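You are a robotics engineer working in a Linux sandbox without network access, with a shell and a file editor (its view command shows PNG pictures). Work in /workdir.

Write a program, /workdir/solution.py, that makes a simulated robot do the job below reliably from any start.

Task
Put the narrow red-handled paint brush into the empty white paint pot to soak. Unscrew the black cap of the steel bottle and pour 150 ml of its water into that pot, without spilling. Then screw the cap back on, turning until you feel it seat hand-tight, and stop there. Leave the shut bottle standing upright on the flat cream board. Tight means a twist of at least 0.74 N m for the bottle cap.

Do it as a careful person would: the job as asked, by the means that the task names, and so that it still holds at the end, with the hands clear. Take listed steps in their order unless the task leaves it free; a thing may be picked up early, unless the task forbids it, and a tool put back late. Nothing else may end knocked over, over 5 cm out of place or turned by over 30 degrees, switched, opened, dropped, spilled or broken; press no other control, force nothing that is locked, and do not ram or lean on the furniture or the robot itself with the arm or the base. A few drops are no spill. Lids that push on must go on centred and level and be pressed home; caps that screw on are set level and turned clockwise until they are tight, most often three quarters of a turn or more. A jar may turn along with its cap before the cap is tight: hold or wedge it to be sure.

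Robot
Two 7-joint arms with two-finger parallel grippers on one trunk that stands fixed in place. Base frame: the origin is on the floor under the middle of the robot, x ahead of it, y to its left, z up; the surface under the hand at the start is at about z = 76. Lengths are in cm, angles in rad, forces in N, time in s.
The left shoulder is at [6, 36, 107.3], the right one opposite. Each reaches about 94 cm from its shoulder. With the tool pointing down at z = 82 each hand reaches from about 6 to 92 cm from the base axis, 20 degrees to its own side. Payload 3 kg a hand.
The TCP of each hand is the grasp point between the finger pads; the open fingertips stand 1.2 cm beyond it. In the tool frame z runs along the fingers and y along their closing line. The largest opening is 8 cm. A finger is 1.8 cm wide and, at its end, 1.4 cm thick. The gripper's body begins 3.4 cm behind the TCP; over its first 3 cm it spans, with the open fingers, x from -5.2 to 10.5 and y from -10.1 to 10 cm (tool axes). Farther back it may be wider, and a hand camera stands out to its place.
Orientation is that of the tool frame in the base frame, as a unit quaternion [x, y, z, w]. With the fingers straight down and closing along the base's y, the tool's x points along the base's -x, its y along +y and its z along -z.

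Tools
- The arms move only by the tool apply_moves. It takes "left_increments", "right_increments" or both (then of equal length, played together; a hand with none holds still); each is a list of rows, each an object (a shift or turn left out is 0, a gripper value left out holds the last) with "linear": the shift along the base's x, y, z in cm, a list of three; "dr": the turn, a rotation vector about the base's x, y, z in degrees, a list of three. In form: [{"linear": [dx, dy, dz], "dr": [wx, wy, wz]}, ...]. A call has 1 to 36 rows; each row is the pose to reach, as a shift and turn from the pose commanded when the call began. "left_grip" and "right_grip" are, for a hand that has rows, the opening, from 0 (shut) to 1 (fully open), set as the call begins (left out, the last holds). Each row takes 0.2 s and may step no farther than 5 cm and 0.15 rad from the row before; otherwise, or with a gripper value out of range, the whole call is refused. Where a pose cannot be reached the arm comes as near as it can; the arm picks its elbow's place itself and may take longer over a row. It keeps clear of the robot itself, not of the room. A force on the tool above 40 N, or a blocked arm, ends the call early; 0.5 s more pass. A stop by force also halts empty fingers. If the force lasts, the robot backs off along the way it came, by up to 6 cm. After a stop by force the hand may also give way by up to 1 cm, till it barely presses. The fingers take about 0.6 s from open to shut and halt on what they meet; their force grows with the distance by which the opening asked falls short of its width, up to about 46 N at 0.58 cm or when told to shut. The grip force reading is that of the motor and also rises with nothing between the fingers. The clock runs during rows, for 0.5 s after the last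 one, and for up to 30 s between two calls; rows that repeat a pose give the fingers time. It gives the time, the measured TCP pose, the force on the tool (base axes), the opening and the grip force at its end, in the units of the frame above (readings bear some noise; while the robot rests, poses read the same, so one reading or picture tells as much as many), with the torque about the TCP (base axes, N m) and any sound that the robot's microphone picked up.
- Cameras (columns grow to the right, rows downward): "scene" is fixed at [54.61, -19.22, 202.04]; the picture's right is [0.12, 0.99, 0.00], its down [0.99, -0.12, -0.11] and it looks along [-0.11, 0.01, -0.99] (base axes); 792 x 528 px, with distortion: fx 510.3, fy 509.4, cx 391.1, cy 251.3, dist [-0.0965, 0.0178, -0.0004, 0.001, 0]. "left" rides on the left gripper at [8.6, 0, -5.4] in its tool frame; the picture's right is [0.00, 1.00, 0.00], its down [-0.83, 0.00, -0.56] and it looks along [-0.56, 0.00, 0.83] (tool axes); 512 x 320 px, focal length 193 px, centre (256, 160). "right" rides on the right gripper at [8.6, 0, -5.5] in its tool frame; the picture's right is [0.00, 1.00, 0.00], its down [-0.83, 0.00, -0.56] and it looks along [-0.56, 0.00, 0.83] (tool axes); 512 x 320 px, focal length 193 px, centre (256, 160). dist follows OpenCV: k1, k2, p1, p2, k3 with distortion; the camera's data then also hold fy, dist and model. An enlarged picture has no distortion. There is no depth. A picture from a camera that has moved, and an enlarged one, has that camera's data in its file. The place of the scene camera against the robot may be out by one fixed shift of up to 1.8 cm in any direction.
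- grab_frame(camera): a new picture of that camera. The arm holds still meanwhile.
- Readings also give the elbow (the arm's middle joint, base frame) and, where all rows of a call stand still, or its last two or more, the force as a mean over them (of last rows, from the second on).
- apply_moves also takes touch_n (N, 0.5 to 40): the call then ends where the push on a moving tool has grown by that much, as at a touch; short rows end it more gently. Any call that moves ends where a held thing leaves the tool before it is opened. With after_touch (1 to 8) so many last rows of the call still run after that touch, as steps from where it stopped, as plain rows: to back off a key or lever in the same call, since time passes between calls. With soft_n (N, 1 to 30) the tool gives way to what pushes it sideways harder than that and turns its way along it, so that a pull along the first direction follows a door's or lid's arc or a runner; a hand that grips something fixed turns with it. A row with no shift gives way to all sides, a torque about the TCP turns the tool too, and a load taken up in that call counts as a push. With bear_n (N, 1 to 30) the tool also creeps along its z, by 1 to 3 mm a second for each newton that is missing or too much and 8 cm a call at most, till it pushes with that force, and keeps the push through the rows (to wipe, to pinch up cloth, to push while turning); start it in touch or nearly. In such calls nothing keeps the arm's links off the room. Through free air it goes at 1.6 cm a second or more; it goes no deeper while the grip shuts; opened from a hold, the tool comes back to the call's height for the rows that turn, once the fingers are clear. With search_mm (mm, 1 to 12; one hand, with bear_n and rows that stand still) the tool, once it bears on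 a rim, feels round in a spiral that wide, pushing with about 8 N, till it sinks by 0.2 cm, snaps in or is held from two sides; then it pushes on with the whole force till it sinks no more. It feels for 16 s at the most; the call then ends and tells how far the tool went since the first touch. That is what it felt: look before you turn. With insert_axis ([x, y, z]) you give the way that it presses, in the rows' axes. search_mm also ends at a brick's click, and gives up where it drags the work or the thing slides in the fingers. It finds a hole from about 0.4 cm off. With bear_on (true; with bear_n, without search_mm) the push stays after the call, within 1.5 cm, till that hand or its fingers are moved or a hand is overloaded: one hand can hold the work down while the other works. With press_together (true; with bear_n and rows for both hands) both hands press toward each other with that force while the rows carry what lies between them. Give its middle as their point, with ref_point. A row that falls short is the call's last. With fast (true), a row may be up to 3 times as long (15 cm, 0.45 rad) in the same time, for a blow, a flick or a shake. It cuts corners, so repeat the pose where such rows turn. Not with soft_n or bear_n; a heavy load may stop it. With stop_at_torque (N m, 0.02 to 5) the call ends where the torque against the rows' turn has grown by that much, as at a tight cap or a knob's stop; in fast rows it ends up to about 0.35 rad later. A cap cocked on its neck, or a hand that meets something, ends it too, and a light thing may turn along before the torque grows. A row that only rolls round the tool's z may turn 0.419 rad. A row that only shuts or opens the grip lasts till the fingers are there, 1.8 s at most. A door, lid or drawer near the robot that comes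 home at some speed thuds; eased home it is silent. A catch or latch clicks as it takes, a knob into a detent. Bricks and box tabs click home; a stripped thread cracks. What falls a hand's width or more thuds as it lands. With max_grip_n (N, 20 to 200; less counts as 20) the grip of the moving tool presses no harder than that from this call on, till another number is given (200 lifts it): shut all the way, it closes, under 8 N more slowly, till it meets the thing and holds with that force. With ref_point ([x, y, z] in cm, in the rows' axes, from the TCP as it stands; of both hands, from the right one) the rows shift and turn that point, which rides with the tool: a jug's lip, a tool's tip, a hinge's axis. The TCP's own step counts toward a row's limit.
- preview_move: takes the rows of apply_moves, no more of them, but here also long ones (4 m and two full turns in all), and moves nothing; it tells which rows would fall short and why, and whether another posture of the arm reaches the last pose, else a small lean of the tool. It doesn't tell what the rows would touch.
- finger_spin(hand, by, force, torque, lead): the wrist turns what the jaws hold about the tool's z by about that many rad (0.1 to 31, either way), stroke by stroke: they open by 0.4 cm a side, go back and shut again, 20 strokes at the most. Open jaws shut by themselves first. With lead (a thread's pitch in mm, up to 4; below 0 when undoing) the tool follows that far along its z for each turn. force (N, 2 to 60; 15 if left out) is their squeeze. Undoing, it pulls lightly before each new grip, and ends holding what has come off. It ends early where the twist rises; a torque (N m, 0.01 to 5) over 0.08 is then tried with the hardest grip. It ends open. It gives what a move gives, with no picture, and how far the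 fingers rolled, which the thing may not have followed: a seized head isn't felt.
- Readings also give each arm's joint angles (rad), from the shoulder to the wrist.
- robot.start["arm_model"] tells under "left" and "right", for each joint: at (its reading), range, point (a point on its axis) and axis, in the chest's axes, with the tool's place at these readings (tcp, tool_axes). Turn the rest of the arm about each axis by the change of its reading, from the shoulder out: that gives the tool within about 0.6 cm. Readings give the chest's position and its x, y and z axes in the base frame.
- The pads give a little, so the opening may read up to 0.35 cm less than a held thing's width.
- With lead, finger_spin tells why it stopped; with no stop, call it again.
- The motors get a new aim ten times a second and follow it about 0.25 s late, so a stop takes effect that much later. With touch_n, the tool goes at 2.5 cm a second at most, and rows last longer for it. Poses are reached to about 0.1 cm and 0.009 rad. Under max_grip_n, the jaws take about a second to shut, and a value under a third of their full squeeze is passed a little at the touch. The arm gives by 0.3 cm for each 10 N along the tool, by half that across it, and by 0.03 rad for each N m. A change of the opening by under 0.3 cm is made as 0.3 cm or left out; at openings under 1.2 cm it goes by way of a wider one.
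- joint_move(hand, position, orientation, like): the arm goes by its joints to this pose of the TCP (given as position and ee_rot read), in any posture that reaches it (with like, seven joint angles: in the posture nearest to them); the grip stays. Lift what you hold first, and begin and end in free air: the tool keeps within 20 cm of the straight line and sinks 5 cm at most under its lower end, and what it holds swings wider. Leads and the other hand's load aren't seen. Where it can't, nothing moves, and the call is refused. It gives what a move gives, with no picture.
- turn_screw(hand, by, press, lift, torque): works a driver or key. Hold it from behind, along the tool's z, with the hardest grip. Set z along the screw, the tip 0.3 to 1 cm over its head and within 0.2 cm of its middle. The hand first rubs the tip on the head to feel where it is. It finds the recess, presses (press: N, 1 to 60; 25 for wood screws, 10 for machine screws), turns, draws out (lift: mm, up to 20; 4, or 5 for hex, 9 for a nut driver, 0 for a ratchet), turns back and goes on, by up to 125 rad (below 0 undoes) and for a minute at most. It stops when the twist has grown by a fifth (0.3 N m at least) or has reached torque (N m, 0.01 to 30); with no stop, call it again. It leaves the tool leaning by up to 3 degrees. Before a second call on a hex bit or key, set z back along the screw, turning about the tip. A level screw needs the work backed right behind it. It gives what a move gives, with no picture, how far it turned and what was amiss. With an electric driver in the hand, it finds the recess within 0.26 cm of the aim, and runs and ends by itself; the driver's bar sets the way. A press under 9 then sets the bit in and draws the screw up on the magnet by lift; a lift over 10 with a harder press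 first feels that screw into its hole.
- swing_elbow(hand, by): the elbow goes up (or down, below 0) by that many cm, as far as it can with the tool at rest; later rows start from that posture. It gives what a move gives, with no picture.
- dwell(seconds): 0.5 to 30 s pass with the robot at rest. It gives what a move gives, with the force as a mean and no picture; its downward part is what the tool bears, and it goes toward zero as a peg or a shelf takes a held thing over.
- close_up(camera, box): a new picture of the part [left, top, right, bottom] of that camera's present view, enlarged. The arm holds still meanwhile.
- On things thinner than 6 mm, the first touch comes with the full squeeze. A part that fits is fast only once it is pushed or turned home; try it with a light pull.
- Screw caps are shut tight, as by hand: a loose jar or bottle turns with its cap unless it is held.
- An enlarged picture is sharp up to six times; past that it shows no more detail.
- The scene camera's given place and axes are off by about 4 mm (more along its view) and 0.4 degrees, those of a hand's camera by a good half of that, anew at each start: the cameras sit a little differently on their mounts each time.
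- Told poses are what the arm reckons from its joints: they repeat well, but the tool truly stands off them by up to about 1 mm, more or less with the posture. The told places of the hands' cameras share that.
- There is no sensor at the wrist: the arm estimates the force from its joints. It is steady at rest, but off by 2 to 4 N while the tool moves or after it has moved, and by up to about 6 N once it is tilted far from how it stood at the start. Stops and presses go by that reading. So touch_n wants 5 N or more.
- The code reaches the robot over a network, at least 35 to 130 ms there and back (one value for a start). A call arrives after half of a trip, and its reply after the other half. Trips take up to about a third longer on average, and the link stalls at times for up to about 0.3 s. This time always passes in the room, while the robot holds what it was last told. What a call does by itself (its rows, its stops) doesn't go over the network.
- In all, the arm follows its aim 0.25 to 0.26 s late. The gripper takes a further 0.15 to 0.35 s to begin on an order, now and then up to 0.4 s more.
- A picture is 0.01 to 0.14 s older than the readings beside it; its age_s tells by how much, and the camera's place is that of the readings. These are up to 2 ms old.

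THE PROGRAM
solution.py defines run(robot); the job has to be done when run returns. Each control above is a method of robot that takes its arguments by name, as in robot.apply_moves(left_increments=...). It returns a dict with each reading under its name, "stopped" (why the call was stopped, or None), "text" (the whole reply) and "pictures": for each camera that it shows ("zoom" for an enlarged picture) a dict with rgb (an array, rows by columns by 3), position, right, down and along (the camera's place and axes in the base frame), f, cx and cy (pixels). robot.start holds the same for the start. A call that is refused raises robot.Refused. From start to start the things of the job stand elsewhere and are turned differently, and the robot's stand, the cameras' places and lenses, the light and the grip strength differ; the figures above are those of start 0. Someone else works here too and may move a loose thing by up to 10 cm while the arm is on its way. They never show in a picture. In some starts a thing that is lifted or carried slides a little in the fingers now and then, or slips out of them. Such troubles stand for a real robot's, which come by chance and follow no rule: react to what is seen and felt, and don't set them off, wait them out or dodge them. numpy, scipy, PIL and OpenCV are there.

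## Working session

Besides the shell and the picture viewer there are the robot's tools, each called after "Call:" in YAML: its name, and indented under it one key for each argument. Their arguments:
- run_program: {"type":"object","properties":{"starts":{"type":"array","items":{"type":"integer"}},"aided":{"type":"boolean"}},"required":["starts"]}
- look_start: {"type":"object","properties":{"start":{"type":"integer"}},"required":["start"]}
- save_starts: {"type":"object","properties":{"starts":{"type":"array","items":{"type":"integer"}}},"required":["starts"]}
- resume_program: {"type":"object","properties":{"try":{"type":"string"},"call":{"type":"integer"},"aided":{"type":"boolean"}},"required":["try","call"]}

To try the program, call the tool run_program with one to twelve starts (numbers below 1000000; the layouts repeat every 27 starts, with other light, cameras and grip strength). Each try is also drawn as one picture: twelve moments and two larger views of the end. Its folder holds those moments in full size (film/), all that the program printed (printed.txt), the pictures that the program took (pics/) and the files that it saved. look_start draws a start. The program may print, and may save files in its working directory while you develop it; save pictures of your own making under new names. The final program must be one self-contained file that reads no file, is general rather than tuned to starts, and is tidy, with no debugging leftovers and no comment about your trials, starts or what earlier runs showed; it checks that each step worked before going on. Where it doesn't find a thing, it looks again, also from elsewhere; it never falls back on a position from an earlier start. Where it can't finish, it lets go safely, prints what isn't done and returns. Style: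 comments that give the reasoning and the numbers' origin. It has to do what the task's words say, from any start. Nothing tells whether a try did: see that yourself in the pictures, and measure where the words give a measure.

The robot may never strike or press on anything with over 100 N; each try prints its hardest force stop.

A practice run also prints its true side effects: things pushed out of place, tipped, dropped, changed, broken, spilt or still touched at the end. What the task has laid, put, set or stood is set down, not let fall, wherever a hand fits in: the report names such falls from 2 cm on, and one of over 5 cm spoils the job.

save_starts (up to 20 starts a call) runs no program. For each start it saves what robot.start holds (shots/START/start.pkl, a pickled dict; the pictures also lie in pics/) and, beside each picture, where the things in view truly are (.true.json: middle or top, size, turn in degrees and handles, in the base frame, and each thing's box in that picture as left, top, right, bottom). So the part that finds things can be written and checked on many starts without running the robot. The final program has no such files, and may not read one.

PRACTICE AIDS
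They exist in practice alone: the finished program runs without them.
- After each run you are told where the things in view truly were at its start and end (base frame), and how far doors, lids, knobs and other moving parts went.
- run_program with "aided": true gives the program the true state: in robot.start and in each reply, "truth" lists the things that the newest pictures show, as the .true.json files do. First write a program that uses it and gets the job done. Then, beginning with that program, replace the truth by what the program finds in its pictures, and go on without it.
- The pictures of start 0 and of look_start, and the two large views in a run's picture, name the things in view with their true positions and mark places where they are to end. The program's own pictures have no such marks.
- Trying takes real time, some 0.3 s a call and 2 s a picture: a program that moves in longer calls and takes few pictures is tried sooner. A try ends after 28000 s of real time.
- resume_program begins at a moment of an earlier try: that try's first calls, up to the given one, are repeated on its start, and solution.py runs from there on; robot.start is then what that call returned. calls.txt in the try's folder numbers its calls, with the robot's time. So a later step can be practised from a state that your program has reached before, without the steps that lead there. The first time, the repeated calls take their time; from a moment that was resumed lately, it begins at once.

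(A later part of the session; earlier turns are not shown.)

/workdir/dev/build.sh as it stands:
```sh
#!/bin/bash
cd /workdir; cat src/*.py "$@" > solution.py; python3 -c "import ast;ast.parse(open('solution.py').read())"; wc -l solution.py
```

```bash
cd /workdir && cat src/70_job.py src/72_brush.py
```

```text
# ------------------------------------------------------------------------ keeping an eye on it

# Lowest scores that count as found. Other things on the table fit these outlines less well.
SURE = {"pot": 0.5, "bottle": 0.55, "board": 0.58, "brush": 0.68}


class Bench:
    """The two hands, the cameras and what they have found."""

    def __init__(self, robot):
        readings = dict(robot.start)
        self.left, self.right = self.hands = [Hand(robot, name, readings) for name in ("left", "right")]
        self.left.other, self.right.other = self.right, self.left
        self.world = World([hand.arm.shoulder for hand in self.hands])
        self.scene_cloth = None
        views = [self.scene(robot.start["pictures"]["scene"])]
        views += [hand.view(robot.start["pictures"][hand.name]) for hand in self.hands]
        tones = [view.cloth_tone() for view in views]
        views = [view.classify(tone) for view, tone in zip(views, tones) if tone is not None]
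        self.edge = table_edges(views)[0] if views else 25.0

    def scene(self, picture=None):
        view = View(picture or self.left.call("grab_frame", camera="scene")["pictures"]["scene"])
        view.doubt = 1.5
        for hand in self.hands:
            view.hide_balls(*hand.bulk())
        return view if self.scene_cloth is None else view.classify(self.scene_cloth)

    def go(self, hand, poses, costs=0.0):
        """Bring a hand to the best of these poses by a free way. Tells whether it got there."""
        planner = Planner(hand, self.world)
        ways = planner.enter([[pose] for pose in poses], costs)
        return any(planner.travel(joints) for _, _, joints, _ in ways[:3])

    def park(self, hand, variant=0):
        """High up on its own side, where its camera has the table in view. From over the front
        edge, tall things show against the cloth and not against the pale floor."""
        ahead, aside = [(4, 32), (22, 14), (12, 52)][variant % 3]
        side = hand.arm.side
        poses = [camera_pose(np.array([min(self.edge + ahead, 58) + more, side * aside - 4, 134]),
                             np.array([self.edge + 36, side * aside * 0.7 - 4, TABLE]), 0.0)
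                 for more in (0, 5, 10)]
        return self.go(hand, poses, [0, 1, 2])

    def survey(self, things):
        """Find things anywhere on the table and map the rest of it, with both hands empty."""
        for variant in range(3):
            views = []
            for hand in self.hands:
                self.park(hand, variant)
            for hand in self.hands:
                picture = hand.picture()
                if hand.cloth is None:
                    error, score = camera_error(View(picture), *hand.pose)
                    hand.mount = error if score > 0.35 else hand.mount
                    hand.cloth = hand.view(picture).cloth_tone()
                views += [hand.view(picture)] if hand.cloth is not None else []
            view = self.scene()
            self.scene_cloth = view.cloth_tone() if self.scene_cloth is None else self.scene_cloth
            views += [view.classify(self.scene_cloth)] if self.scene_cloth is not None else []
            found = {thing: find(thing, views) for thing in things} if views else {}
            found = {thing: pose for thing, (pose, score) in found.items() if score > SURE[thing]}
            self.world.poses.update(found)
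            things = [thing for thing in things if thing not in found]
            if views and (not variant or found):
                self.map_clutter(views)
            if not things:
                return
        raise GiveUp(f"cannot see the {' or the '.join(things)}")

    def map_clutter(self, views):
        poses = self.world.poses
        flat = {"board": mesh([-11, 11], [-15, 15], [0, 1.2]), "brush": mesh([-12, 12], [-2, 2], [0, 1.5])}
        heights = clutter_heights(views, [laid(flat[thing], poses[thing]) for thing in flat if thing in poses])
        cells = mesh(GRID[0], GRID[1]).reshape(*heights.shape, 2)
        for thing, radius in (("pot", POT_RIM + 2.5), ("bottle", BOTTLE_RADIUS + 3.5)):
            if thing in poses:
                heights[norm(cells - poses[thing][:2]) < radius] = 0
        self.edge, back = table_edges(views)
        heights[GRID[0] < self.edge + 3] = 0
        heights[GRID[0] > max(back, self.edge + 65) + 3] = 99        # the wall behind the table
        self.world.set_heights(heights)

    def locate(self, thing, hand):
        """Look at a thing again, with this hand's camera and, if that won't do, with the others.
        Gives how far it is from where it was thought to be; infinite if it is not seen."""
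        old, views = self.world.poses[thing], []
        for look in (hand.look, hand.other.look, self.scene):
            views.append(look())
            pose, score = find(thing, views, old)
            if score > SURE[thing]:
                self.world.poses[thing] = pose
                swung = 8 * abs(wrap(pose[2] - old[2])) if thing == "brush" else 0
                return norm((pose - old)[:2]) + swung
        return np.inf


# --------------------------------------------------------------------------------- the brush

BRUSH = mesh(np.linspace(-BRUSH_HALF, BRUSH_HALF, 9), [-1.3, 1.3], [0.6])
# Grips as (place along the brush, lean of the tool toward the handle's end, camera's bearing).
# Only the last 5 cm of the handle stay outside the pot. The camera meets the table at 0.37 rad.
SOAK_GRIPS = [(-8.5, lean, camera) for lean in (0.3, 0.15, 0.0, -0.15) for camera in (0.0, np.pi)]
SHIFT_GRIPS = [(place, lean, camera) for place in (-7.0, 0.0, 3.5) for lean in (-0.3, 0.0, 0.3)
               for camera in (0.0, np.pi)]


def grip_on_brush(grip):
    """The tool's pose in the brush's frame, with the fingertips 0.3 cm above the table."""
    place, lean, camera = grip
    return np.array([place, 0, 0.75 + 0.5 * abs(lean)]), turn([0, 1, 0], -lean) @ downward(camera)


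def holding_brush(middle, axes, grip):
    place, tool = grip_on_brush(grip)
    return middle + axes @ place, axes @ tool


def pick_path(pose, grip):
    place, tool = holding_brush(on_table(pose, BRUSH_LEVEL), turn(UP, pose[2]), grip)
    return [(place + height * UP, tool) for height in (11, 5, 0)]


def soak_path(pot, side, grip):
    """Straight down, already leaning toward side as it will rest: at 52 degrees with its tip
    3.6 cm off the middle, the brush ends 0.4 cm from both the floor and the rim."""
    axes = turn(UP, side + np.pi) @ turn([0, 1, 0], np.radians(52))
    tip = pot - 3.6 * heading(side) + (POT_FLOOR + 0.6) * UP
    place, tool = holding_brush(tip - BRUSH_HALF * axes[:, 0], axes, grip)
    return [(place + offset, tool) for offset in (15 * UP, 2 * UP, 0, -7 * tool[:, 2] + 2 * UP)]


def best_per_path(ways):
    best = {}
    for way in ways:
        best.setdefault(way[1], way)
    return best


class BrushWork:
    """Stands the brush in the pot, bristles down."""

    def __init__(self, bench):
        self.bench, self.world = bench, bench.world

    def planner(self, hand):
        return Planner(hand, self.world, hull=hand.hull(5.0, NOTHING), margin=0.5)

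    def picks(self, hand, pose, grips):
        paths = [pick_path(pose, grip) for grip in grips]
        return best_per_path(self.planner(hand).enter(paths, most=500))

    def soaks(self, hand, grip):
        """The handle is best left pointing away from the right arm, which will bring the bottle."""
        pot, sides = self.world.foot("pot"), np.arange(12) * np.pi / 6
        costs = 0.5 * np.abs(wrap(sides - bearing(pot - self.bench.right.arm.shoulder)))
        ways = self.planner(hand).enter([soak_path(pot, side, grip) for side in sides], costs, seeds=8)
        return [(cost, sides[index], joints) for cost, index, joints, _ in ways]

    def plan(self, pose):
        """(hand, grip, posture to begin from) to take the brush as it lies right into the pot."""
        options = []
        for hand in self.bench.hands:
            for index, (cost, _, joints, _) in self.picks(hand, pose, SOAK_GRIPS).items():
                grip = SOAK_GRIPS[index]
                options += [(cost + more, hand, grip, joints) for more, _, _ in self.soaks(hand, grip)[:1]]
        return min(options, key=lambda option: option[0])[1:] if options else None

    def pick(self, hand, grip, joints):
        """Look twice on the way down, since the brush may have been moved meanwhile."""
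        if not Planner(hand, self.world).travel(joints):
            return False
        hand.grip(5.0)
        for stage in (1, 2):
            if self.bench.locate("brush", hand) > 2.5:
                hand.shift(6 * (stage - 1) * UP)
                return False
            path = pick_path(self.world.poses["brush"], grip)
            hand.glide((path[stage][0] + (stage - 1) * UP, path[stage][1]), step=2.0)
        hand.glide(path[2], step=0.3, touch_n=8.0)
        held = 1.0 < hand.grip(0.0) < 3.0
        if held:
            place, tool = grip_on_brush(grip)
            hand.load = (BRUSH - place) @ tool
            held = hand.glide(path[1], path[0], step=2.0) and hand.width > 1.0
        if not held:
            hand.release(5.0)
            hand.glide(path[0])
        return held

    def put_in(self, hand, grip):
        for _ in range(4):
            way = next((way for way in self.soaks(hand, grip)[:3] if hand.width > 1.0
                        and Planner(hand, self.world).travel(way[2])), None)
            if way is None or hand.width < 1.0:
                return False
            if self.bench.locate("pot", hand) > 2.0:
                continue
            above, near, inside, away = soak_path(self.world.foot("pot"), way[1], grip)
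            if hand.glide(above) and hand.glide(near, step=0.5, touch_n=6.0):
                hand.feel(inside[0] - near[0])
                hand.release(4.5)
                hand.glide(away, (away[0] + 8 * UP, away[1]), step=1.5)
                return True
            hand.glide(above)
        return False

    def lay_down(self, hand, grip, poses):
        """Lay the held brush at the first of these poses that it can be brought to."""
        for pose in poses:
            path = pick_path(pose, grip)
            ways = self.planner(hand).enter([path])
            if ways and Planner(hand, self.world).travel(ways[0][2]):
                hand.glide((path[2][0] + 2 * UP, path[2][1]), step=1.5)
                hand.feel(-2 * UP)
                hand.release(5.0)
                hand.glide(path[0])
                self.world.poses["brush"] = pose
                return True
        return False

    def resting_poses(self, hand):
        """Free places for the brush, those first that lie at an easy reach."""
        spots = self.world.free_spots(6.0, ())
        spots = spots[np.argsort(np.abs(norm((spots - hand.arm.shoulder)[:, :2]) - 55))[:12]]
        poses = [spot * FLAT + angle * UP for spot in spots for angle in np.arange(8) * np.pi / 4]
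        return [pose for pose in poses if self.world.distance(laid(BRUSH + 3 * UP, pose)).min() > 3]

    def bring_nearer(self):
        """The handle's end is out of reach: take the brush wherever it can be, and lay it better."""
        options = [(way[0], hand, SHIFT_GRIPS[index], way[2]) for hand in self.bench.hands
                   for index, way in self.picks(hand, self.world.poses["brush"], SHIFT_GRIPS).items()]
        if not options:
            raise GiveUp("the brush is out of reach")
        _, hand, grip, joints = min(options, key=lambda option: option[0])
        if self.pick(hand, grip, joints):
            good = (pose for pose in self.resting_poses(hand)
                    if self.picks(hand, pose, [grip]) and self.plan(pose))
            self.lay_down(hand, grip, good)

    def stands_in_pot(self):
        bench = self.bench
        views = [bench.left.look(), bench.right.look(), bench.scene()]
        pose, score = find("pot", views, self.world.poses["pot"])
        if score > SURE["pot"]:
            self.world.poses["pot"] = pose
        ends, score = find_leaning_brush(views, self.world.foot("pot"))
        self.world.handle = ends - self.world.foot("pot") if score > 0.55 else None
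        return self.world.handle is not None

    def run(self):
        for _ in range(8):
            plan = self.plan(self.world.poses["brush"])
            if plan is None:
                self.bring_nearer()
            elif self.pick(*plan):
                hand, grip, _ = plan
                if not self.put_in(hand, grip) and hand.width > 1.0:
                    self.lay_down(hand, grip, self.resting_poses(hand))
            for hand in self.bench.hands:
                if len(hand.load) and hand.width > 1.0:
                    raise GiveUp("no place for the brush can be reached")
                hand.release()
                self.bench.park(hand)
            if self.stands_in_pot():
                del self.world.poses["brush"]
                return
            self.bench.survey(["brush", "pot", "bottle"])
        raise GiveUp("the brush does not stay in the pot")
```

```bash
cd /workdir && cat src/74_moves.py src/78_bottle.py
```

```text
# ------------------------------------------------------------------- ways of moving the bottle

# The bottle is held from the side near its centre of mass, with the camera on top. The TCP stays
# 0.35 cm short of its axis, which leaves 0.5 cm between the bottle and the palm.
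GRIP_HEIGHT, SHORT = 9.0, 0.35
CAP_GRIP = 23.8           # as low on the cap's band as the palm over its spout allows, less 0.4
BEARINGS = np.arange(18) * np.pi / 9


def side_grip(foot, angle):
    return foot + GRIP_HEIGHT * UP - SHORT * heading(angle), sideways(angle)


def held_bottle(profile):
    """Points on the held bottle in the tool frame. Its lowest 1.5 cm are left out, as these
    are meant to touch."""
    heights = np.linspace(1.5, profile[0][-1], 13)
    place, tool = side_grip(np.zeros(3), 0.0)
    return (lathe(zip(np.interp(heights, *profile), heights), 8) - place) @ tool


OPEN_BOTTLE = held_bottle(([SHOULDER, NECK_FOOT, MOUTH], [BOTTLE_RADIUS, NECK_RADIUS, NECK_RADIUS]))
SHUT_BOTTLE = held_bottle(([CAP_BAND, CAP_TOP], [BOTTLE_RADIUS, 1.0]))
HELD_CAP = (CAP[::4] - CAP_GRIP * UP) @ downward(0.0)


def approach_path(foot, angle):
    place, tool = side_grip(foot, angle)
    return [(place - back * tool[:, 2] + up * UP, tool) for back, up in ((13, 4), (7, 0), (0, 0))]


def carry_path(start, goal, height):
    """Up, over and down with the bottle upright and its foot at that height. The pose halfway
    settles which way round the hand turns."""
    top = (TABLE + GRIP_HEIGHT + height) * UP
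    halfway = turn(turn_between(start[1], goal[1]), 0.5) @ start[1]
    return [(start[0] * FLAT + top, start[1]), ((start[0] + goal[0]) / 2 * FLAT + top, halfway),
            (goal[0] * FLAT + top, goal[1]), goal]


CARRY_HEIGHTS = (4.0, 11.0, 20.0)        # over the board, the hand over the pot, over everything


def cap_path(foot, angle):
    """Down onto the cap and half a turn anticlockwise."""
    place = foot + CAP_GRIP * UP
    return [(place + 9 * UP, downward(angle))] + [(place, downward(angle + a * np.pi)) for a in (0, 0.5, 1)]


def tipped_bottle(lip, toward, hand_side, tilt):
    """The tool pose that has the bottle tipped toward a bearing, with its lip at a place."""
    axis = np.cos(tilt) * UP + np.sin(tilt) * heading(toward)
    down = np.cos(tilt) * heading(toward) - np.sin(tilt) * UP
    tool = frame(heading(toward + hand_side * np.pi / 2), axis)
    return lip - NECK_RADIUS * down - (MOUTH - GRIP_HEIGHT) * axis - SHORT * tool[:, 2], tool


def lip_height(back, tilt):
    """The least height of the lip at which bottle and gripper stay 2 cm off the pot, 4 off the table."""
    for height in np.arange(POT_HEIGHT + 2, 45, 0.25):
        place, tool = tipped_bottle(np.array([-back, 0, height]), 0.0, 1, tilt)
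        points = place + np.vstack([GRIPPER, OPEN_BOTTLE]) @ tool.T
        if cylinder_distance(points, np.zeros(3), POT_RIM, POT_HEIGHT).min() > 2 and points[:, 2].min() > 4:
            return height


# The lip's way. Even a full bottle holds its water up to 50 degrees; from there on the lip stays
# 3 cm short of the pot's middle, as the stream curves forward by up to that much.
TILTS = np.radians([0, 25, 50, 60, 70, 80, 90, 106])
LIP_BACK = [17.0, 10.0, 3.0, 3.0, 3.0, 3.0, 3.0, 2.5]
LIP_HEIGHT = [lip_height(back, tilt) for back, tilt in zip(LIP_BACK, TILTS)]


def pour_pose(pot, toward, hand_side, tilt):
    lip = pot - np.interp(tilt, TILTS, LIP_BACK) * heading(toward) + np.interp(tilt, TILTS, LIP_HEIGHT) * UP
    return tipped_bottle(lip, toward, hand_side, tilt)


def watch_pose(pot, side, roll, reach):
    """A camera 32 degrees off the pot's axis sees the foot of its far wall over the near rim.
    It is aimed so that the pot shows above the held cap, in the upper part of the picture."""
    eye = pot + reach * (0.53 * heading(side) + 0.85 * UP)
    along = unit(pot + 5 * UP - eye)
    down = unit(np.cross(along, np.cross(heading(side + roll) - 0.3 * UP, along)))
    return camera_pose(eye, eye + along + 0.25 * down, side + roll)


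# -------------------------------------------------------------------------------- the bottle

PITCH = 0.42              # by which the cap rises in a turn
FREE_RISE = 0.45          # how much higher than when tight the cap rests once it is undone


class BottleWork:
    """Opens the bottle, pours, shuts it and puts it away. The holder has the bottle, the turner
    the cap. While the cap is worked the bottle stands on the table, which keeps it upright."""

    def __init__(self, bench):
        self.bench, self.world = bench, bench.world
        self.holder = self.turner = None
        self.stand = None                  # the holder's pose with the bottle on the table
        self.cap_angle = self.cap_place = None
        self.poured = 0.0

    # ---- planning

    def grips(self, hand, foot, most):
        """Ways to take the bottle from the side, as (cost, bearing, first and last joints)."""
        planner = Planner(hand, self.world, skip=["bottle"], hull=hand.hull(8.0, NOTHING))
        ways = planner.enter([approach_path(foot, angle) for angle in BEARINGS], seeds=12, most=most)
        return [(cost, BEARINGS[index], first, last) for cost, index, first, last in ways]

    def carrier(self, hand, load, other=None):
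        return Planner(hand, self.world, skip=["bottle"], hull=hand.hull(6.5, load), other=other)

    def turns(self, hand, foot, angles, holder_bulk, costs=0.0):
        planner = Planner(hand, self.world, skip=["bottle"], hull=hand.hull(8.0, NOTHING), other=holder_bulk)
        ways = planner.enter([cap_path(foot, angle) for angle in angles], costs, seeds=10)
        return [(cost, angles[index], first, last) for cost, index, first, last in ways]

    def pours(self, hand, joints, other):
        """Ways to pour, from the bottle held in this posture, as (cost, toward, hand side, path)."""
        pot, start = self.world.foot("pot"), [part[0] for part in hand.arm.poses(joints[None])]
        options = [(toward, side, height) for toward in BEARINGS for side in (-1, 1) for height in CARRY_HEIGHTS
                   if abs(wrap(toward + side * np.pi / 2 - bearing(start[1][:, 2]))) < 2.4]
        paths = [carry_path(start, pour_pose(pot, toward, side, 0.0), height)
                 + [pour_pose(pot, toward, side, tilt) for tilt in TILTS[1:]] for toward, side, height in options]
        _, costs = self.carrier(hand, OPEN_BOTTLE, other).follow(joints, paths)
        costs += [0.02 * height + 0.15 * norm(turn_between(start[1], path[3][1]))
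                  for (_, _, height), path in zip(options, paths)]
        return [(costs[k], *options[k][:2], paths[k]) for k in np.argsort(costs) if np.isfinite(costs[k])]

    def watches(self, hand, joints, toward, path):
        """Postures from which the turner sees into the pot and is clear of the holder's whole way."""
        postures = [joints]
        for pose in path:
            postures.append(hand.arm.solve(pose[0][None], pose[1][None], postures[-1][None], 8)[0][0])
        planner = Planner(hand.other, self.world, skip=["bottle"], hull=hand.other.hull(5.0, HELD_CAP),
                          other=hand.bulk(np.array(postures[1:]), OPEN_BOTTLE[::3]))
        # From within 55 degrees of the bottle's side its neck would be in the way.
        options = [(side, roll, reach) for side in toward + np.linspace(-2.1, 2.1, 9)
                   for roll in (0, np.pi / 2, np.pi, -np.pi / 2) for reach in (34, 42)]
        tip, end = self.world.handle
        costs = [0.04 * (reach - 34) + 0.5 * np.cos(side - bearing(end - tip)) ** 2
                 + 0.3 * np.cos(side - toward) ** 2 for side, _, reach in options]
        pot = self.world.foot("pot")
        return planner.enter([[watch_pose(pot, *option)] for option in options], costs, seeds=4)

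    def plan_pour(self, hand, joints, other):
        for cost, toward, side, path in self.pours(hand, joints, other)[:4]:
            watches = self.watches(hand, joints, toward, path)
            if watches:
                return cost + watches[0][0], toward, side, path, [way[2] for way in watches[:3]]
        return None

    def plan_hold(self, foot):
        """(holder, bearing, posture to begin from) of a grip that serves the cap and the pour."""
        for hand in (self.bench.right, self.bench.left):
            if not self.turns(hand.other, foot, BEARINGS[::3], (NOTHING, [])):
                continue
            options = []
            for cost, angle, first, last in self.grips(hand, foot, 14):
                turns = self.turns(hand.other, foot, BEARINGS[::3], hand.bulk(last, NOTHING))
                pour = turns and self.plan_pour(hand, last, (NOTHING, []))
                if pour:
                    options.append((cost + turns[0][0] + pour[0], hand, angle, first))
                if len(options) >= 5:
                    break
            if options:
                return min(options, key=lambda option: option[0])[1:]
        return None

    def plan_carry(self, hand, joints, foot, load):
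        """(cost, path) to stand the held bottle at a place and draw the open hand back, or None."""
        start = [part[0] for part in hand.arm.poses(joints[None])]
        angles = bearing(start[1][:, 2]) + np.linspace(-2.8, 2.8, 17)
        options = [(angle, height) for angle in angles for height in CARRY_HEIGHTS]
        paths = [carry_path(start, side_grip(foot + UP, angle), height) for angle, height in options]
        ends, costs = self.carrier(hand, load).follow(joints, paths)
        good = np.flatnonzero(np.isfinite(costs))
        if not len(good):
            return None
        backs = [approach_path(foot, options[k][0])[::-1] for k in good]
        costs = costs[good] + self.carrier(hand, NOTHING).follow(ends[good], backs)[1]
        costs += [0.02 * options[k][1] + 0.15 * abs(options[k][0] - angles[8]) for k in good]
        return (costs.min(), paths[good[costs.argmin()]]) if np.isfinite(costs.min()) else None

    # ---- holding and carrying

    def take(self, hand, angle, joints):
        """Look twice on the way in, since the bottle may have been moved meanwhile."""
        hand.release()
        if not Planner(hand, self.world).travel(joints):
            return False
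        back = hand.aim
        for stage in (1, 2):
            if self.bench.locate("bottle", hand) > 2.5:
                hand.glide(back)
                return False
            pose = approach_path(self.world.foot("bottle"), angle)[stage]
            arrived = hand.glide(pose, step=2.0) if stage == 1 else hand.glide(pose, step=0.4, touch_n=6.0)
        if arrived and abs(hand.grip(0.0) - 2 * BOTTLE_RADIUS) < 0.5:
            hand.load = SHUT_BOTTLE
            self.holder, self.turner, self.stand = hand, hand.other, hand.aim
            del self.world.poses["bottle"]
            return True
        hand.release()
        hand.glide(back)
        return False

    def holds_bottle(self):
        return self.holder is not None and abs(self.holder.width - 2 * BOTTLE_RADIUS) < 0.5

    def held_foot(self):
        place, tool = self.holder.pose
        return place + SHORT * tool[:, 2] - GRIP_HEIGHT * tool[:, 0]

    def set_down(self, path):
        """Go along a path that ends 1 cm over a surface and feel for that surface."""
        hand = self.holder
        above = path[-1][0] + 1.5 * UP, path[-1][1]
        if not (hand.glide(*path[:-1], above, step=2.5, swing=0.1) and self.holds_bottle()):
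            return False
        return hand.feel(-4 * UP) and self.holds_bottle()

    def let_go(self):
        hand = self.holder
        self.world.poses["bottle"] = self.held_foot() * FLAT
        self.holder = None
        hand.release()
        place, tool = hand.aim
        hand.glide(*approach_path(self.world.foot("bottle") + (place[2] - TABLE - GRIP_HEIGHT + 0.2) * UP,
                                  bearing(tool[:, 2]))[1::-1], step=1.5)

    def move_to(self, foot):
        """Take the shut bottle, if it is not held yet, stand it at a place and let go of it."""
        plan = self.holder and self.plan_carry(self.holder, self.holder.joints, foot, SHUT_BOTTLE)
        if not plan:
            if self.holder:
                self.let_go()
            options = []
            for hand in self.bench.hands:
                for cost, angle, first, last in self.grips(hand, self.world.foot("bottle"), 10):
                    plan = self.plan_carry(hand, last, foot, SHUT_BOTTLE)
                    options += [(cost + plan[0], hand, angle, first)] if plan else []
            if not options or not self.take(*min(options, key=lambda option: option[0])[1:]):
                return False
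            plan = self.plan_carry(self.holder, self.holder.joints, foot, SHUT_BOTTLE)
        done = bool(plan) and self.set_down(plan[1])
        self.let_go()
        return done

    def find_again(self):
        for hand in self.bench.hands:
            self.bench.park(hand)
        if np.isinf(self.bench.locate("bottle", self.bench.right)):
            self.bench.survey(["bottle"])

    def hold(self):
        """Take hold of the bottle, after bringing it to where both hands can work if need be."""
        for _ in range(6):
            self.find_again()
            self.bench.locate("pot", self.bench.left)
            foot = self.world.foot("bottle")
            plan = self.plan_hold(foot)
            if plan and self.take(*plan):
                return
            if not plan:
                spots = self.world.free_spots(9.0, ["bottle"])
                reach = np.array([norm((spots - hand.arm.shoulder)[:, :2]) for hand in self.bench.hands])
                spots = spots[np.argsort(np.abs(reach - 58).max(0) + 0.1 * norm(spots - foot))][:30:3]
                spot = next((spot for spot in spots if self.plan_hold(spot)), None)
                if spot is None:
                    raise GiveUp("there is no place where both hands can work on the bottle")
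                self.move_to(spot)
        raise GiveUp("cannot take hold of the bottle")

    # ---- the cap

    def over_cap(self, angles, costs=0.0):
        hand, foot = self.turner, self.held_foot()
        for _, angle, joints, _ in self.turns(hand, foot, angles, self.holder.bulk(), costs)[:3]:
            if Planner(hand, self.world).travel(joints):
                return angle
        raise GiveUp("the cap is out of reach")

    def unscrew(self):
        hand, foot = self.turner, self.held_foot()
        hand.release()
        self.over_cap(BEARINGS, 0.4 * np.abs(wrap(BEARINGS)))
        seen, score, lug = fit_cap(hand.zoom(foot + CAP_BAND * UP, 6.0), foot, 0.8)
        LOG('cap', foot, seen, score, lug)
        foot = seen if score > 0.3 else foot
        lug = bearing(-self.stand[1][:, 2]) if lug is None else lug
        for _ in range(3):
            # The fingers close square to the camera's bearing, and must miss the lug.
            off = np.tile([0, -0.35, 0.35, -0.7, 0.7], 2)
            angle = self.over_cap(lug + off + np.repeat([0, np.pi], 5), np.abs(off))
            above, grip = cap_path(foot, angle)[:2]
            hand.glide(above, (grip[0] + 3 * UP, grip[1]), step=2.0)
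            if hand.glide(grip, step=0.4, touch_n=8.0) and abs(hand.grip(0.0) - 2 * CAP_RADIUS + 0.1) < 0.25:
                break
            hand.release()
            hand.glide(above)
            lug = angle + np.pi / 2
        else:
            raise GiveUp("cannot grip the cap")
        for stroke in range(8):
            rise = min(stroke * PITCH / 2, FREE_RISE)
            if stroke:
                self.regrip(grip[0] + rise * UP, angle + np.pi, angle)
            self.twist(grip[0] + rise * UP, angle, angle + 0.4, swing=0.05)
            self.twist(grip[0] + rise * UP, angle + 0.4, angle + np.pi, rise=min(PITCH / 2, FREE_RISE - rise))
            # A cap that is still on its thread would take the bottle along, against the holder.
            if stroke >= 2:
                self.cap_place, self.cap_angle = hand.aim[0], angle
                if not hand.feel(1.5 * UP, 8.0):
                    hand.load, self.holder.load = HELD_CAP, OPEN_BOTTLE
                    hand.shift(4.5 * UP, step=1.0)
                    return
        raise GiveUp("the cap does not come off")

    def twist(self, place, start, end, rise=0.0, swing=0.14, **options):
        shares = np.array([0.5, 1.0])
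        poses = [(place + share * rise * UP, downward(start + share * (end - start))) for share in shares]
        return self.turner.glide(*poses, swing=swing, **options)

    def regrip(self, place, start, end):
        """The open fingers pass over the lug, not round it: they would clear it by 2 mm only."""
        hand = self.turner
        hand.grip(8.0)
        hand.glide((place + 2.5 * UP, downward(start)), step=1.3)
        self.twist(place + 2.5 * UP, start, end, swing=0.4)
        hand.glide((place, downward(end)), step=1.0)
        hand.grip(0.0)
```

```bash
cd /workdir && cat dev/log.py dev/t1.py dev/t2.py dev/off.py dev/pu.py dev/sheet.py; ls runs | tail -20
```

```text
# ---- dev logging (goes to log.txt in the run folder)
import pickle,time as _time
_F=[None]
def LOG(*a):
    if _F[0] is None: _F[0]=open('log.txt','w')
    print(*a,file=_F[0],flush=True)
np.set_printoptions(precision=2,suppress=True,linewidth=200)
_call=Hand.call
_N=[0]; TRUE={}
_NAMES=dict(pot='paint pot',bottle='steel bottle',board='sample board',brush='narrow paint brush',cap='bottle cap')
def _logged(self,control,**a):
    try: r=_call(self,control,**a)
    except self.robot.Refused as e:
        _N[0]+=1; LOG('REFUSED',control,self.name,e); raise
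    _N[0]+=1; h=self.name
    TRUE.update({t['name']:t for t in r.get('truth',[])})
    if control not in('grab_frame','close_up'):
        extra=[l for l in r['text'].split('\n') if not l.startswith(('left_','right_','chest','time','left joints','right joints','stops so far'))]
        opt={k:v for k,v in a.items() if k not in('position','orientation','like','hand') and 'increments' not in k}
        LOG(f"#{_N[0]} {control[:5]} t{r.get('time')} {h[0]}",r.get(h+'_position'),'F',r.get(h+'_ft_force'),'M',r.get(h+'_moment'),'w',r.get(h+'_grip_width'),'q',np.round(r.get(h+'_joint angles'),2).tolist(),opt or '',*(extra and ['!!']+extra))
    else: LOG(f"#{_N[0]} pic {a.get('camera')}")
    return r
Hand.call=_logged
_find=find
def find(thing,views,near=None):
    p,s=_find(thing,views,near); t=TRUE.get(_NAMES[thing])
    LOG('  find',thing,len(views),p,round(s,2),*(['err',p[:2]-t['centre'][:2],round(np.degrees(wrap(p[2]-np.radians(t['yaw']))),1) if thing=='brush' else ''] if t and p is not None else []))
    return p,s
def _trace(cls,*names):
    for n in names:
        def mk(f,n=n):
            def g(*a,**k):
                t=_time.process_time(); r=f(*a,**k); s=repr(r).replace('\n',' ').replace('array','').replace('np.float64','').replace('  ',' ')
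                LOG(f'  <{n} {_time.process_time()-t:.1f}s',s[:170]); return r
            return g
        if isinstance(cls,dict): cls[n]=mk(cls[n])
        else: setattr(cls,n,mk(getattr(cls,n)))
Hand.__repr__=lambda s:s.name
_trace(globals(),'camera_error','find_leaning_brush','table_edges')
_trace(BrushWork,'plan','pick','put_in','lay_down')
_trace(BottleWork,'plan_hold','take','set_down','move_to','over_cap')
def save_state(B,name,W=None):
    w=W and {k:(v.name if isinstance(v,Hand) else v) for k,v in vars(W).items() if k not in('bench','world','gauge')}
    pickle.dump(dict(n=_N[0],world=vars(B.world),edge=B.edge,scene=B.scene_cloth,w=w,hands=[{k:v for k,v in vars(h).items() if k not in('robot','other','readings','arm')} for h in B.hands]),open(name+'.pkl','wb')); LOG('STATE',name,_N[0])
def load_state(robot,path):
    S=pickle.load(open(path,'rb')); n=int(path.split('_start')[1].split('/')[0])
    st=pickle.load(open(path.rsplit('/',1)[0]+'/start.pkl','rb')); rd=dict(st); rd.update(robot.start)
    class Rb:
        start=st
        def __getattr__(s,k): return getattr(robot,k)
    B=Bench.__new__(Bench); B.left,B.right=B.hands=[Hand(Rb(),k,rd) for k in('left','right')]; B.left.other,B.right.other=B.right,B.left
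    B.world=World.__new__(World); vars(B.world).update(S['world']); B.edge=S['edge']; B.scene_cloth=S['scene']; _N[0]=S['n']
    for h,d in zip(B.hands,S['hands']): vars(h).update(d)
    W=BottleWork(B)
    for k,v in (S['w'] or {}).items(): setattr(W,k,getattr(B,v) if isinstance(v,str) and v in('left','right') else v)
    pickle.dump(st,open('start.pkl','wb'))
    return B,W
_init=Bench.__init__
def _init2(self,robot):
    pickle.dump({k:v for k,v in robot.start.items() if k!='pictures'},open('start.pkl','wb')); _init(self,robot)
Bench.__init__=_init2
def run(robot):
    B=Bench(robot)
    try:
        B.survey(["pot","bottle","board","brush"]); BrushWork(B).run(); save_state(B,'brush')
    except GiveUp as e: print('GIVEUP',e)
def run(robot):
    B=Bench(robot)
    try:
        B.survey(["pot","bottle","board","brush"]); BrushWork(B).run(); save_state(B,'brush')
        W=BottleWork(B); W.hold(); save_state(B,'hold',W); W.unscrew(); save_state(B,'open',W)
        H,T=W.holder,W.turner
        plan=W.plan_pour(H,H.joints,(NOTHING,[]))
        Planner(T,B.world).travel(plan[4][0]); T.look(); T.zoom(B.world.foot('pot')+6*UP,9); T.zoom(B.world.foot('pot')+1*UP,6)
        H.glide(*plan[3][:4],step=2.5,swing=0.1); H.glide(*plan[3][4:6],step=2.5,swing=0.1); T.look(); T.zoom(B.world.foot('pot')+6*UP,9)
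        W.plan=plan; save_state(B,'pour',W)
    except GiveUp as e: print('GIVEUP',e)
import pickle,sys,time,glob,numpy as np
src=''.join(open(f).read() for f in sorted(glob.glob('/workdir/src/*.py')))
exec(compile(src,'solution_src','exec'))
class FakeRobot:
    Refused=RuntimeError
    def __init__(s,n): s.start=pickle.load(open(f'/workdir/shots/{n}/start.pkl','rb'))
def hands(n):
    r=FakeRobot(n); rd=dict(r.start); L,R=Hand(r,'left',rd),Hand(r,'right',rd); L.other,R.other=R,L
    return r,L,R
np.set_printoptions(precision=2,suppress=True,linewidth=200)
def survey(n,cal=True):
    D=pickle.load(open(sorted(glob.glob(f'/workdir/runs/01[234]_start{n}/survey.pkl'))[-1],'rb'))
    r,L,R=hands(n); L.readings.update(D['rd']); L.aim,R.aim=L.pose,R.pose
    views=[]
    for c,p in D['pics']:
        if c=='scene':
            v=View(p); v.hide_balls(*L.bulk()); v.hide_balls(*R.bulk()); v.doubt=1.5
        else:
            h={'left':L,'right':R}[c]
            if cal: h.mount=camera_error(View(p),*h.pose)[0]
            v=h.view(p)
        views.append(v.classify(v.cloth_tone()))
    names=dict(pot='paint pot',bottle='steel bottle',board='sample board',brush='narrow paint brush')
    T={k:np.array([*D['T'][v]['centre'][:2],np.radians(D['T'][v]['yaw'])]) for k,v in names.items()}
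    return r,L,R,views,T
def bench(n):
    r,L,R,views,T=survey(n)
    B=Bench(r); B.left.readings.update(L.readings)
    for h in B.hands: h.aim=h.pose
    B.world.poses.update({k:v*([1,1,0] if k in('pot','bottle') else 1) for k,v in T.items()}); B.map_clutter(views)
    return B,T,views
def why(P,path,seeds=24):
    arm=P.arm; rnd=np.random.default_rng(0); out=[]
    for place,tool in path:
        j=rnd.uniform([-0.5,-0.3,-0.7,1.4,-2.2,0.4,-3.2],[0.5,0.8,0.7,2.5,2.2,1.9,1.7],(seeds,7)); j[:,0]-=arm.side*bearing(place-arm.shoulder)+0.8*j[:,2]
        j,e=arm.solve(np.tile(place,(seeds,1)),np.tile(tool,(seeds,1,1)),j,25); ok=(e<0.01)
        if not ok.any(): out.append('unreach'); continue
        j=j[ok]; k=np.argmax(np.minimum(arm.slack(j)*10,P.clearance(j))); j=j[k:k+1]
        pts=place+P.hull@tool.T; w=P.world.distance(pts,P.skip); b=arm.balls(j)[0]; wb=(P.world.distance(b,P.skip)-arm.radii)[arm.links>1]
        out.append(f'[sl{arm.slack(j)[0]:.2f} c{P.clearance(j)[0]:.1f} hull{w.min():.1f}@{pts[w.argmin()].round().astype(int).tolist()} arm{wb.min():.1f}]')
    return ' '.join(out)
import json, numpy as np, cv2
from PIL import Image
def load(f):
    f=f[:-4] if f.endswith('.png') else f
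    p=json.load(open(f+'.json')); p={k:(np.array(v) if isinstance(v,list) else v) for k,v in p.items()}
    p['rgb']=np.array(Image.open(f+'.png').convert('RGB')); return p
def proj(p,P):
    d=np.asarray(P,float)-p['position']; z=d@p['along']; x=d@p['right']/z; y=d@p['down']/z
    if 'dist' in p:
        k1,k2,p1,p2,k3=p['dist']; r2=x*x+y*y; g=1+r2*(k1+r2*(k2+r2*k3))
        x,y=x*g+2*p1*x*y+p2*(r2+2*x*x), y*g+p1*(r2+2*y*y)+2*p2*x*y
    return np.stack([p['cx']+p['f']*x,p['cy']+p.get('fy',p['f'])*y],-1)
def ortho(p,o,ex,ey,xr,yr,res=0.03):
    X,Y=np.meshgrid(np.arange(*xr,res),np.arange(*yr,res))
    uv=proj(p,np.array(o)+X[...,None]*np.array(ex)+Y[...,None]*np.array(ey))-0.5
    im=cv2.remap(p['rgb'],uv[...,0].astype('f4'),uv[...,1].astype('f4'),cv2.INTER_LINEAR)
    im=(255*(im/255)**.7).astype('u1')
    for x in range(int(np.ceil(xr[0])),int(xr[1])+1):
        c=int((x-xr[0])/res); im[::4,min(c,im.shape[1]-1)]=(0,255,0); cv2.putText(im,str(x),(c+1,10),0,.35,(255,255,0))
    for y in range(int(np.ceil(yr[0])),int(yr[1])+1):
        c=int((y-yr[0])/res); im[min(c,im.shape[0]-1),::4]=(0,255,0); cv2.putText(im,str(y),(0,c-1),0,.35,(255,255,0))
    return im
import sys,glob
from PIL import Image, ImageDraw
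def sheet(files,out='dev/v.png',cols=3,w=512,gamma=0.75):
    ims=[Image.open(f).convert('RGB') for f in files]
    ims=[i.resize((w,int(i.height*w/i.width)),Image.LANCZOS).point(lambda v:int(255*(v/255)**gamma)) for i in ims]
    h=max(i.height for i in ims); rows=(len(ims)+cols-1)//cols
    W=Image.new('RGB',(w*cols,h*rows))
    for k,(i,f) in enumerate(zip(ims,files)):
        ImageDraw.Draw(i).text((3,3),f.split('/')[-1] if 'runs' not in f else f.split('/')[1]+' '+f.split('/')[-1],fill=(255,255,0)); W.paste(i,((k%cols)*w,(k//cols)*h))
    W.save(out)
if __name__=='__main__':
    cols,w=int(sys.argv[1]),int(sys.argv[2]); sheet(sys.argv[3:],cols=cols,w=w)
013_start12
013_start13
013_start14
013_start15
013_start16
013_start17
013_start18
013_start19
013_start20
013_start21
013_start22
013_start23
014_start24
014_start25
014_start26
014_start31
015_start2
015_start5
016_start2
016_start5
```

```bash
cd /workdir && dev/build.sh dev/log.py dev/t2.py
```

```text
1616 solution.py
```

Call:
run_program:
  starts: [5,0]
  aided: true

```text
start 5: the program ran to its end; ended at 64 s after 41 calls; force stops 0; side effects: flask is still touched; picture: runs/017_start5/film.png
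truly, at the start (base frame, cm): narrow paint brush middle [29.8, -1.5, 76.7], turned 7.0 degrees; paint pot middle [55.5, 13.8, 82.0], turned -60.0 degrees; steel bottle middle [49.5, -14.0, 87.9], turned 73.0 degrees; sample board middle [43.8, -36.6, 76.6], turned -110.0 degrees; bottle cap middle [49.7, -13.4, 100.5], turned 73.0 degrees
truly, at the end (base frame, cm): narrow paint brush middle [56.4, 15.8, 84.6], turned -121.0 degrees; paint pot middle [55.5, 13.8, 82.0], turned -60.0 degrees; steel bottle middle [49.4, -14.0, 87.9], turned 73.0 degrees; sample board middle [43.8, -36.6, 76.6], turned -110.0 degrees; bottle cap middle [49.6, -13.4, 100.5], turned 73.0 degrees; carrier bag middle [82.7, -28.2, 77.1]; wide paint brush middle [80.9, 16.9, 76.7], turned -86.0 degrees
truly, parts that move: pole grip slides from 0 (shut) to 360 (open) mm: -0 at the start, -0 to -0 on the way, -0 at the end
GIVEUP the cap is out of reach

start 0: the program ran to its end; ended at 71 s after 45 calls; force stops 0; side effects: flask is still touched; picture: runs/017_start0/film.png
truly, at the start (base frame, cm): narrow paint brush middle [29.3, 7.4, 76.7], turned 105.0 degrees; paint pot middle [54.7, 7.4, 82.0], turned 52.0 degrees; steel bottle middle [31.7, -15.2, 87.9], turned 153.0 degrees; sample board middle [69.8, -47.2, 76.6], turned 106.0 degrees; bottle cap middle [31.1, -14.9, 100.5], turned 153.0 degrees; wide paint brush middle [85.9, 25.2, 76.7], turned -86.0 degrees
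truly, at the end (base frame, cm): narrow paint brush middle [56.6, 8.6, 84.7], turned -148.0 degrees; paint pot middle [54.7, 7.4, 82.0], turned 52.0 degrees; steel bottle middle [31.5, -15.3, 87.9], turned 153.0 degrees; sample board middle [69.8, -47.2, 76.6], turned 106.0 degrees; bottle cap middle [30.9, -15.0, 100.6], turned 153.0 degrees
truly, parts that move: pole grip slides from 0 (shut) to 360 (open) mm: -0 at the start, -0 to -0 on the way, -0 at the end
GIVEUP the cap is out of reach
```

```bash
cd /workdir && cut -c1-220 runs/017_start5/log.txt | tail -32; echo; cut -c1-220 runs/017_start0/log.txt | tail -22
```

```text
  find pot 2 [54.98 13.04  0.  ] 0.55 err [-0.52 -0.76] 
#22 apply t29.5 l [58.86, 19.74, 107.84] F [-0.2, -1.1, -1.4] M [0.32, 0.22, 0.01] w 1.72 q [0.55, 0.05, 0.0, 2.11, -0.98, 1.24, -1.07] 
#23 apply t35.3 l [58.83, 19.7, 94.8] F [0.3, -1.7, -1.0] M [0.29, 0.17, 0.2] w 1.72 q [0.64, 0.26, -0.11, 2.17, -1.07, 1.07, -0.84] {'touch_n': 6.0}
#24 apply t38.7 l [58.84, 19.71, 92.89] F [1.0, -0.9, 1.0] M [0.15, 0.38, 0.2] w 1.72 q [0.63, 0.29, -0.11, 2.17, -1.08, 1.04, -0.81] {'touch_n': 6.0}
#25 apply t40.3 l [58.81, 19.73, 92.82] F [1.3, -0.5, -1.1] M [0.31, 0.19, 0.18] w 4.52 q [0.63, 0.3, -0.11, 2.17, -1.08, 1.06, -0.81] {'left_grip': 0.5625}
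#26 apply t43.3 l [56.03, 14.92, 107.17] F [-0.6, -2.1, -1.0] M [0.34, 0.17, 0.02] w 4.52 q [0.69, 0.07, -0.03, 2.09, -0.93, 1.32, -1.02] 
  <put_in 0.4s True
#27 apply t44.9 l [56.03, 14.92, 107.19] F [-0.7, -2.0, -1.2] M [0.33, 0.18, 0.02] w 8.0 q [0.69, 0.07, -0.03, 2.09, -0.93, 1.32, -1.02] {'left_grip': 1.0}
#28 joint t46.5 l [45.47, 26.6, 118.59] F [-0.3, -0.6, -0.3] M [0.17, 0.01, -0.01] w 8.0 q [0.42, -0.39, -0.01, 2.18, -0.36, 1.54, -0.38] 
#29 joint t48.1 l [31.04, 27.22, 127.85] F [1.3, -0.4, 0.1] M [0.05, 0.22, -0.24] w 8.0 q [0.17, -0.84, -0.01, 2.26, 0.21, 1.78, 0.25] 
#30 pic left
#31 pic right
#32 pic scene
  find pot 3 [55.17 13.33  0.  ] 0.83 err [-0.33 -0.47] 
  <find_leaning_brush 0.0s (([[53.04, 9.36, 76.9 ],    [59.91, 22.21, 92.98]]), (0.8622966146644425))
STATE brush 32
#33 pic right
  find bottle 1 [ 49.71 -14.15   0.  ] 0.82 err [ 0.21 -0.15] 
#34 pic left
  find pot 1 [55.23 13.54  0.  ] 0.74 err [-0.27 -0.26] 
  <plan_hold 3.3s (right, (1.3962634015954636), ([-0.61, 0.43, 0.29, 2.49, 1.38, 1.49, 0.25]))
#35 joint t54.4 r [43.1, -28.0, 108.32] F [-1.0, 0.5, -1.6] M [0.14, 0.08, -0.18] w 8.0 q [-0.27, -0.21, 0.09, 2.37, 0.75, 1.66, 0.16] 
#36 joint t56.2 r [47.44, -27.32, 88.99] F [-0.5, 0.4, 0.1] M [0.18, 0.17, -0.1] w 8.0 q [-0.6, 0.43, 0.28, 2.49, 1.38, 1.5, 0.25] 
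#37 pic right
  find bottle 1 [ 49.46 -13.92   0.  ] 0.78 err [-0.04  0.08] 
#38 apply t57.7 r [48.14, -21.11, 85.0] F [-0.2, 0.1, 0.0] M [0.1, -0.01, -0.23] w 8.0 q [-0.5, 0.57, 0.35, 2.44, 1.51, 1.4, 0.16] 
#39 pic right
  find bottle 1 [ 49.46 -13.98   0.  ] 0.64 err [-0.04  0.02] 
#40 apply t62.0 r [49.36, -14.28, 84.96] F [-0.8, -0.2, -0.6] M [0.12, -0.18, -0.35] w 8.0 q [-0.41, 0.6, 0.43, 2.41, 1.66, 1.31, 0.14] {'touch_n': 6.0}
#41 apply t63.6 r [49.37, -14.28, 84.96] F [-0.3, -0.4, -0.2] M [0.11, -0.15, -0.34] w 6.52 q [-0.41, 0.6, 0.43, 2.41, 1.66, 1.32, 0.15] {'right_grip': 0.0}
  <take 0.1s True
STATE hold 41

  <find_leaning_brush 0.0s (([[50.7 , 4.49, 76.9 ],    [62.73, 12.71, 92.98]]), (0.8956734595053336))
STATE brush 34
#35 pic right
  find bottle 1 [ 31.58 -15.24   0.  ] 0.75 err [-0.12 -0.04] 
#36 pic left
  find pot 1 [54.43  7.29  0.  ] 0.76 err [-0.27 -0.11] 
  <plan_hold 3.7s (right, (2.0943951023931953), ([-0.31, 0.49, 0.07, 2.34, 0.82, 1.77, 0.25]))
#37 joint t60.5 r [42.22, -31.81, 107.2] F [2.5, 1.4, 2.1] M [0.01, 0.1, 0.34] w 8.0 q [-0.2, -0.1, 0.01, 2.25, 0.52, 1.78, 0.1] 
#38 joint t62.3 r [38.24, -26.82, 89.0] F [1.8, 2.7, 3.8] M [-0.05, -0.23, 0.4] w 8.0 q [-0.3, 0.48, 0.06, 2.34, 0.83, 1.77, 0.25] 
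#39 pic right
  find bottle 1 [ 31.48 -15.57   0.  ] 0.55 err [-0.22 -0.37] 
#40 pic left
  find bottle 2 [ 31.47 -15.5    0.  ] 0.78 err [-0.23 -0.3 ] 
#41 apply t64.2 r [35.13, -21.85, 84.96] F [1.1, 2.3, 3.7] M [0.07, -0.36, 0.37] w 8.0 q [-0.24, 0.55, 0.12, 2.42, 0.91, 1.63, 0.18] 
#42 pic right
  find bottle 1 [ 31.43 -15.39   0.  ] 0.49 err [-0.27 -0.19] 
#43 pic left
  find bottle 2 [ 31.48 -15.49   0.  ] 0.78 err [-0.22 -0.29] 
#44 apply t68.9 r [31.7, -15.77, 85.0] F [1.1, 3.0, 2.7] M [0.15, -0.39, 0.35] w 8.0 q [-0.17, 0.52, 0.2, 2.52, 1.05, 1.54, 0.14] {'touch_n': 6.0}
#45 apply t70.5 r [31.73, -15.75, 85.01] F [0.6, 2.5, 3.0] M [0.04, -0.2, 0.25] w 6.52 q [-0.17, 0.52, 0.2, 2.52, 1.05, 1.54, 0.15] {'right_grip': 0.0}
  <take 0.4s True
STATE hold 45
```

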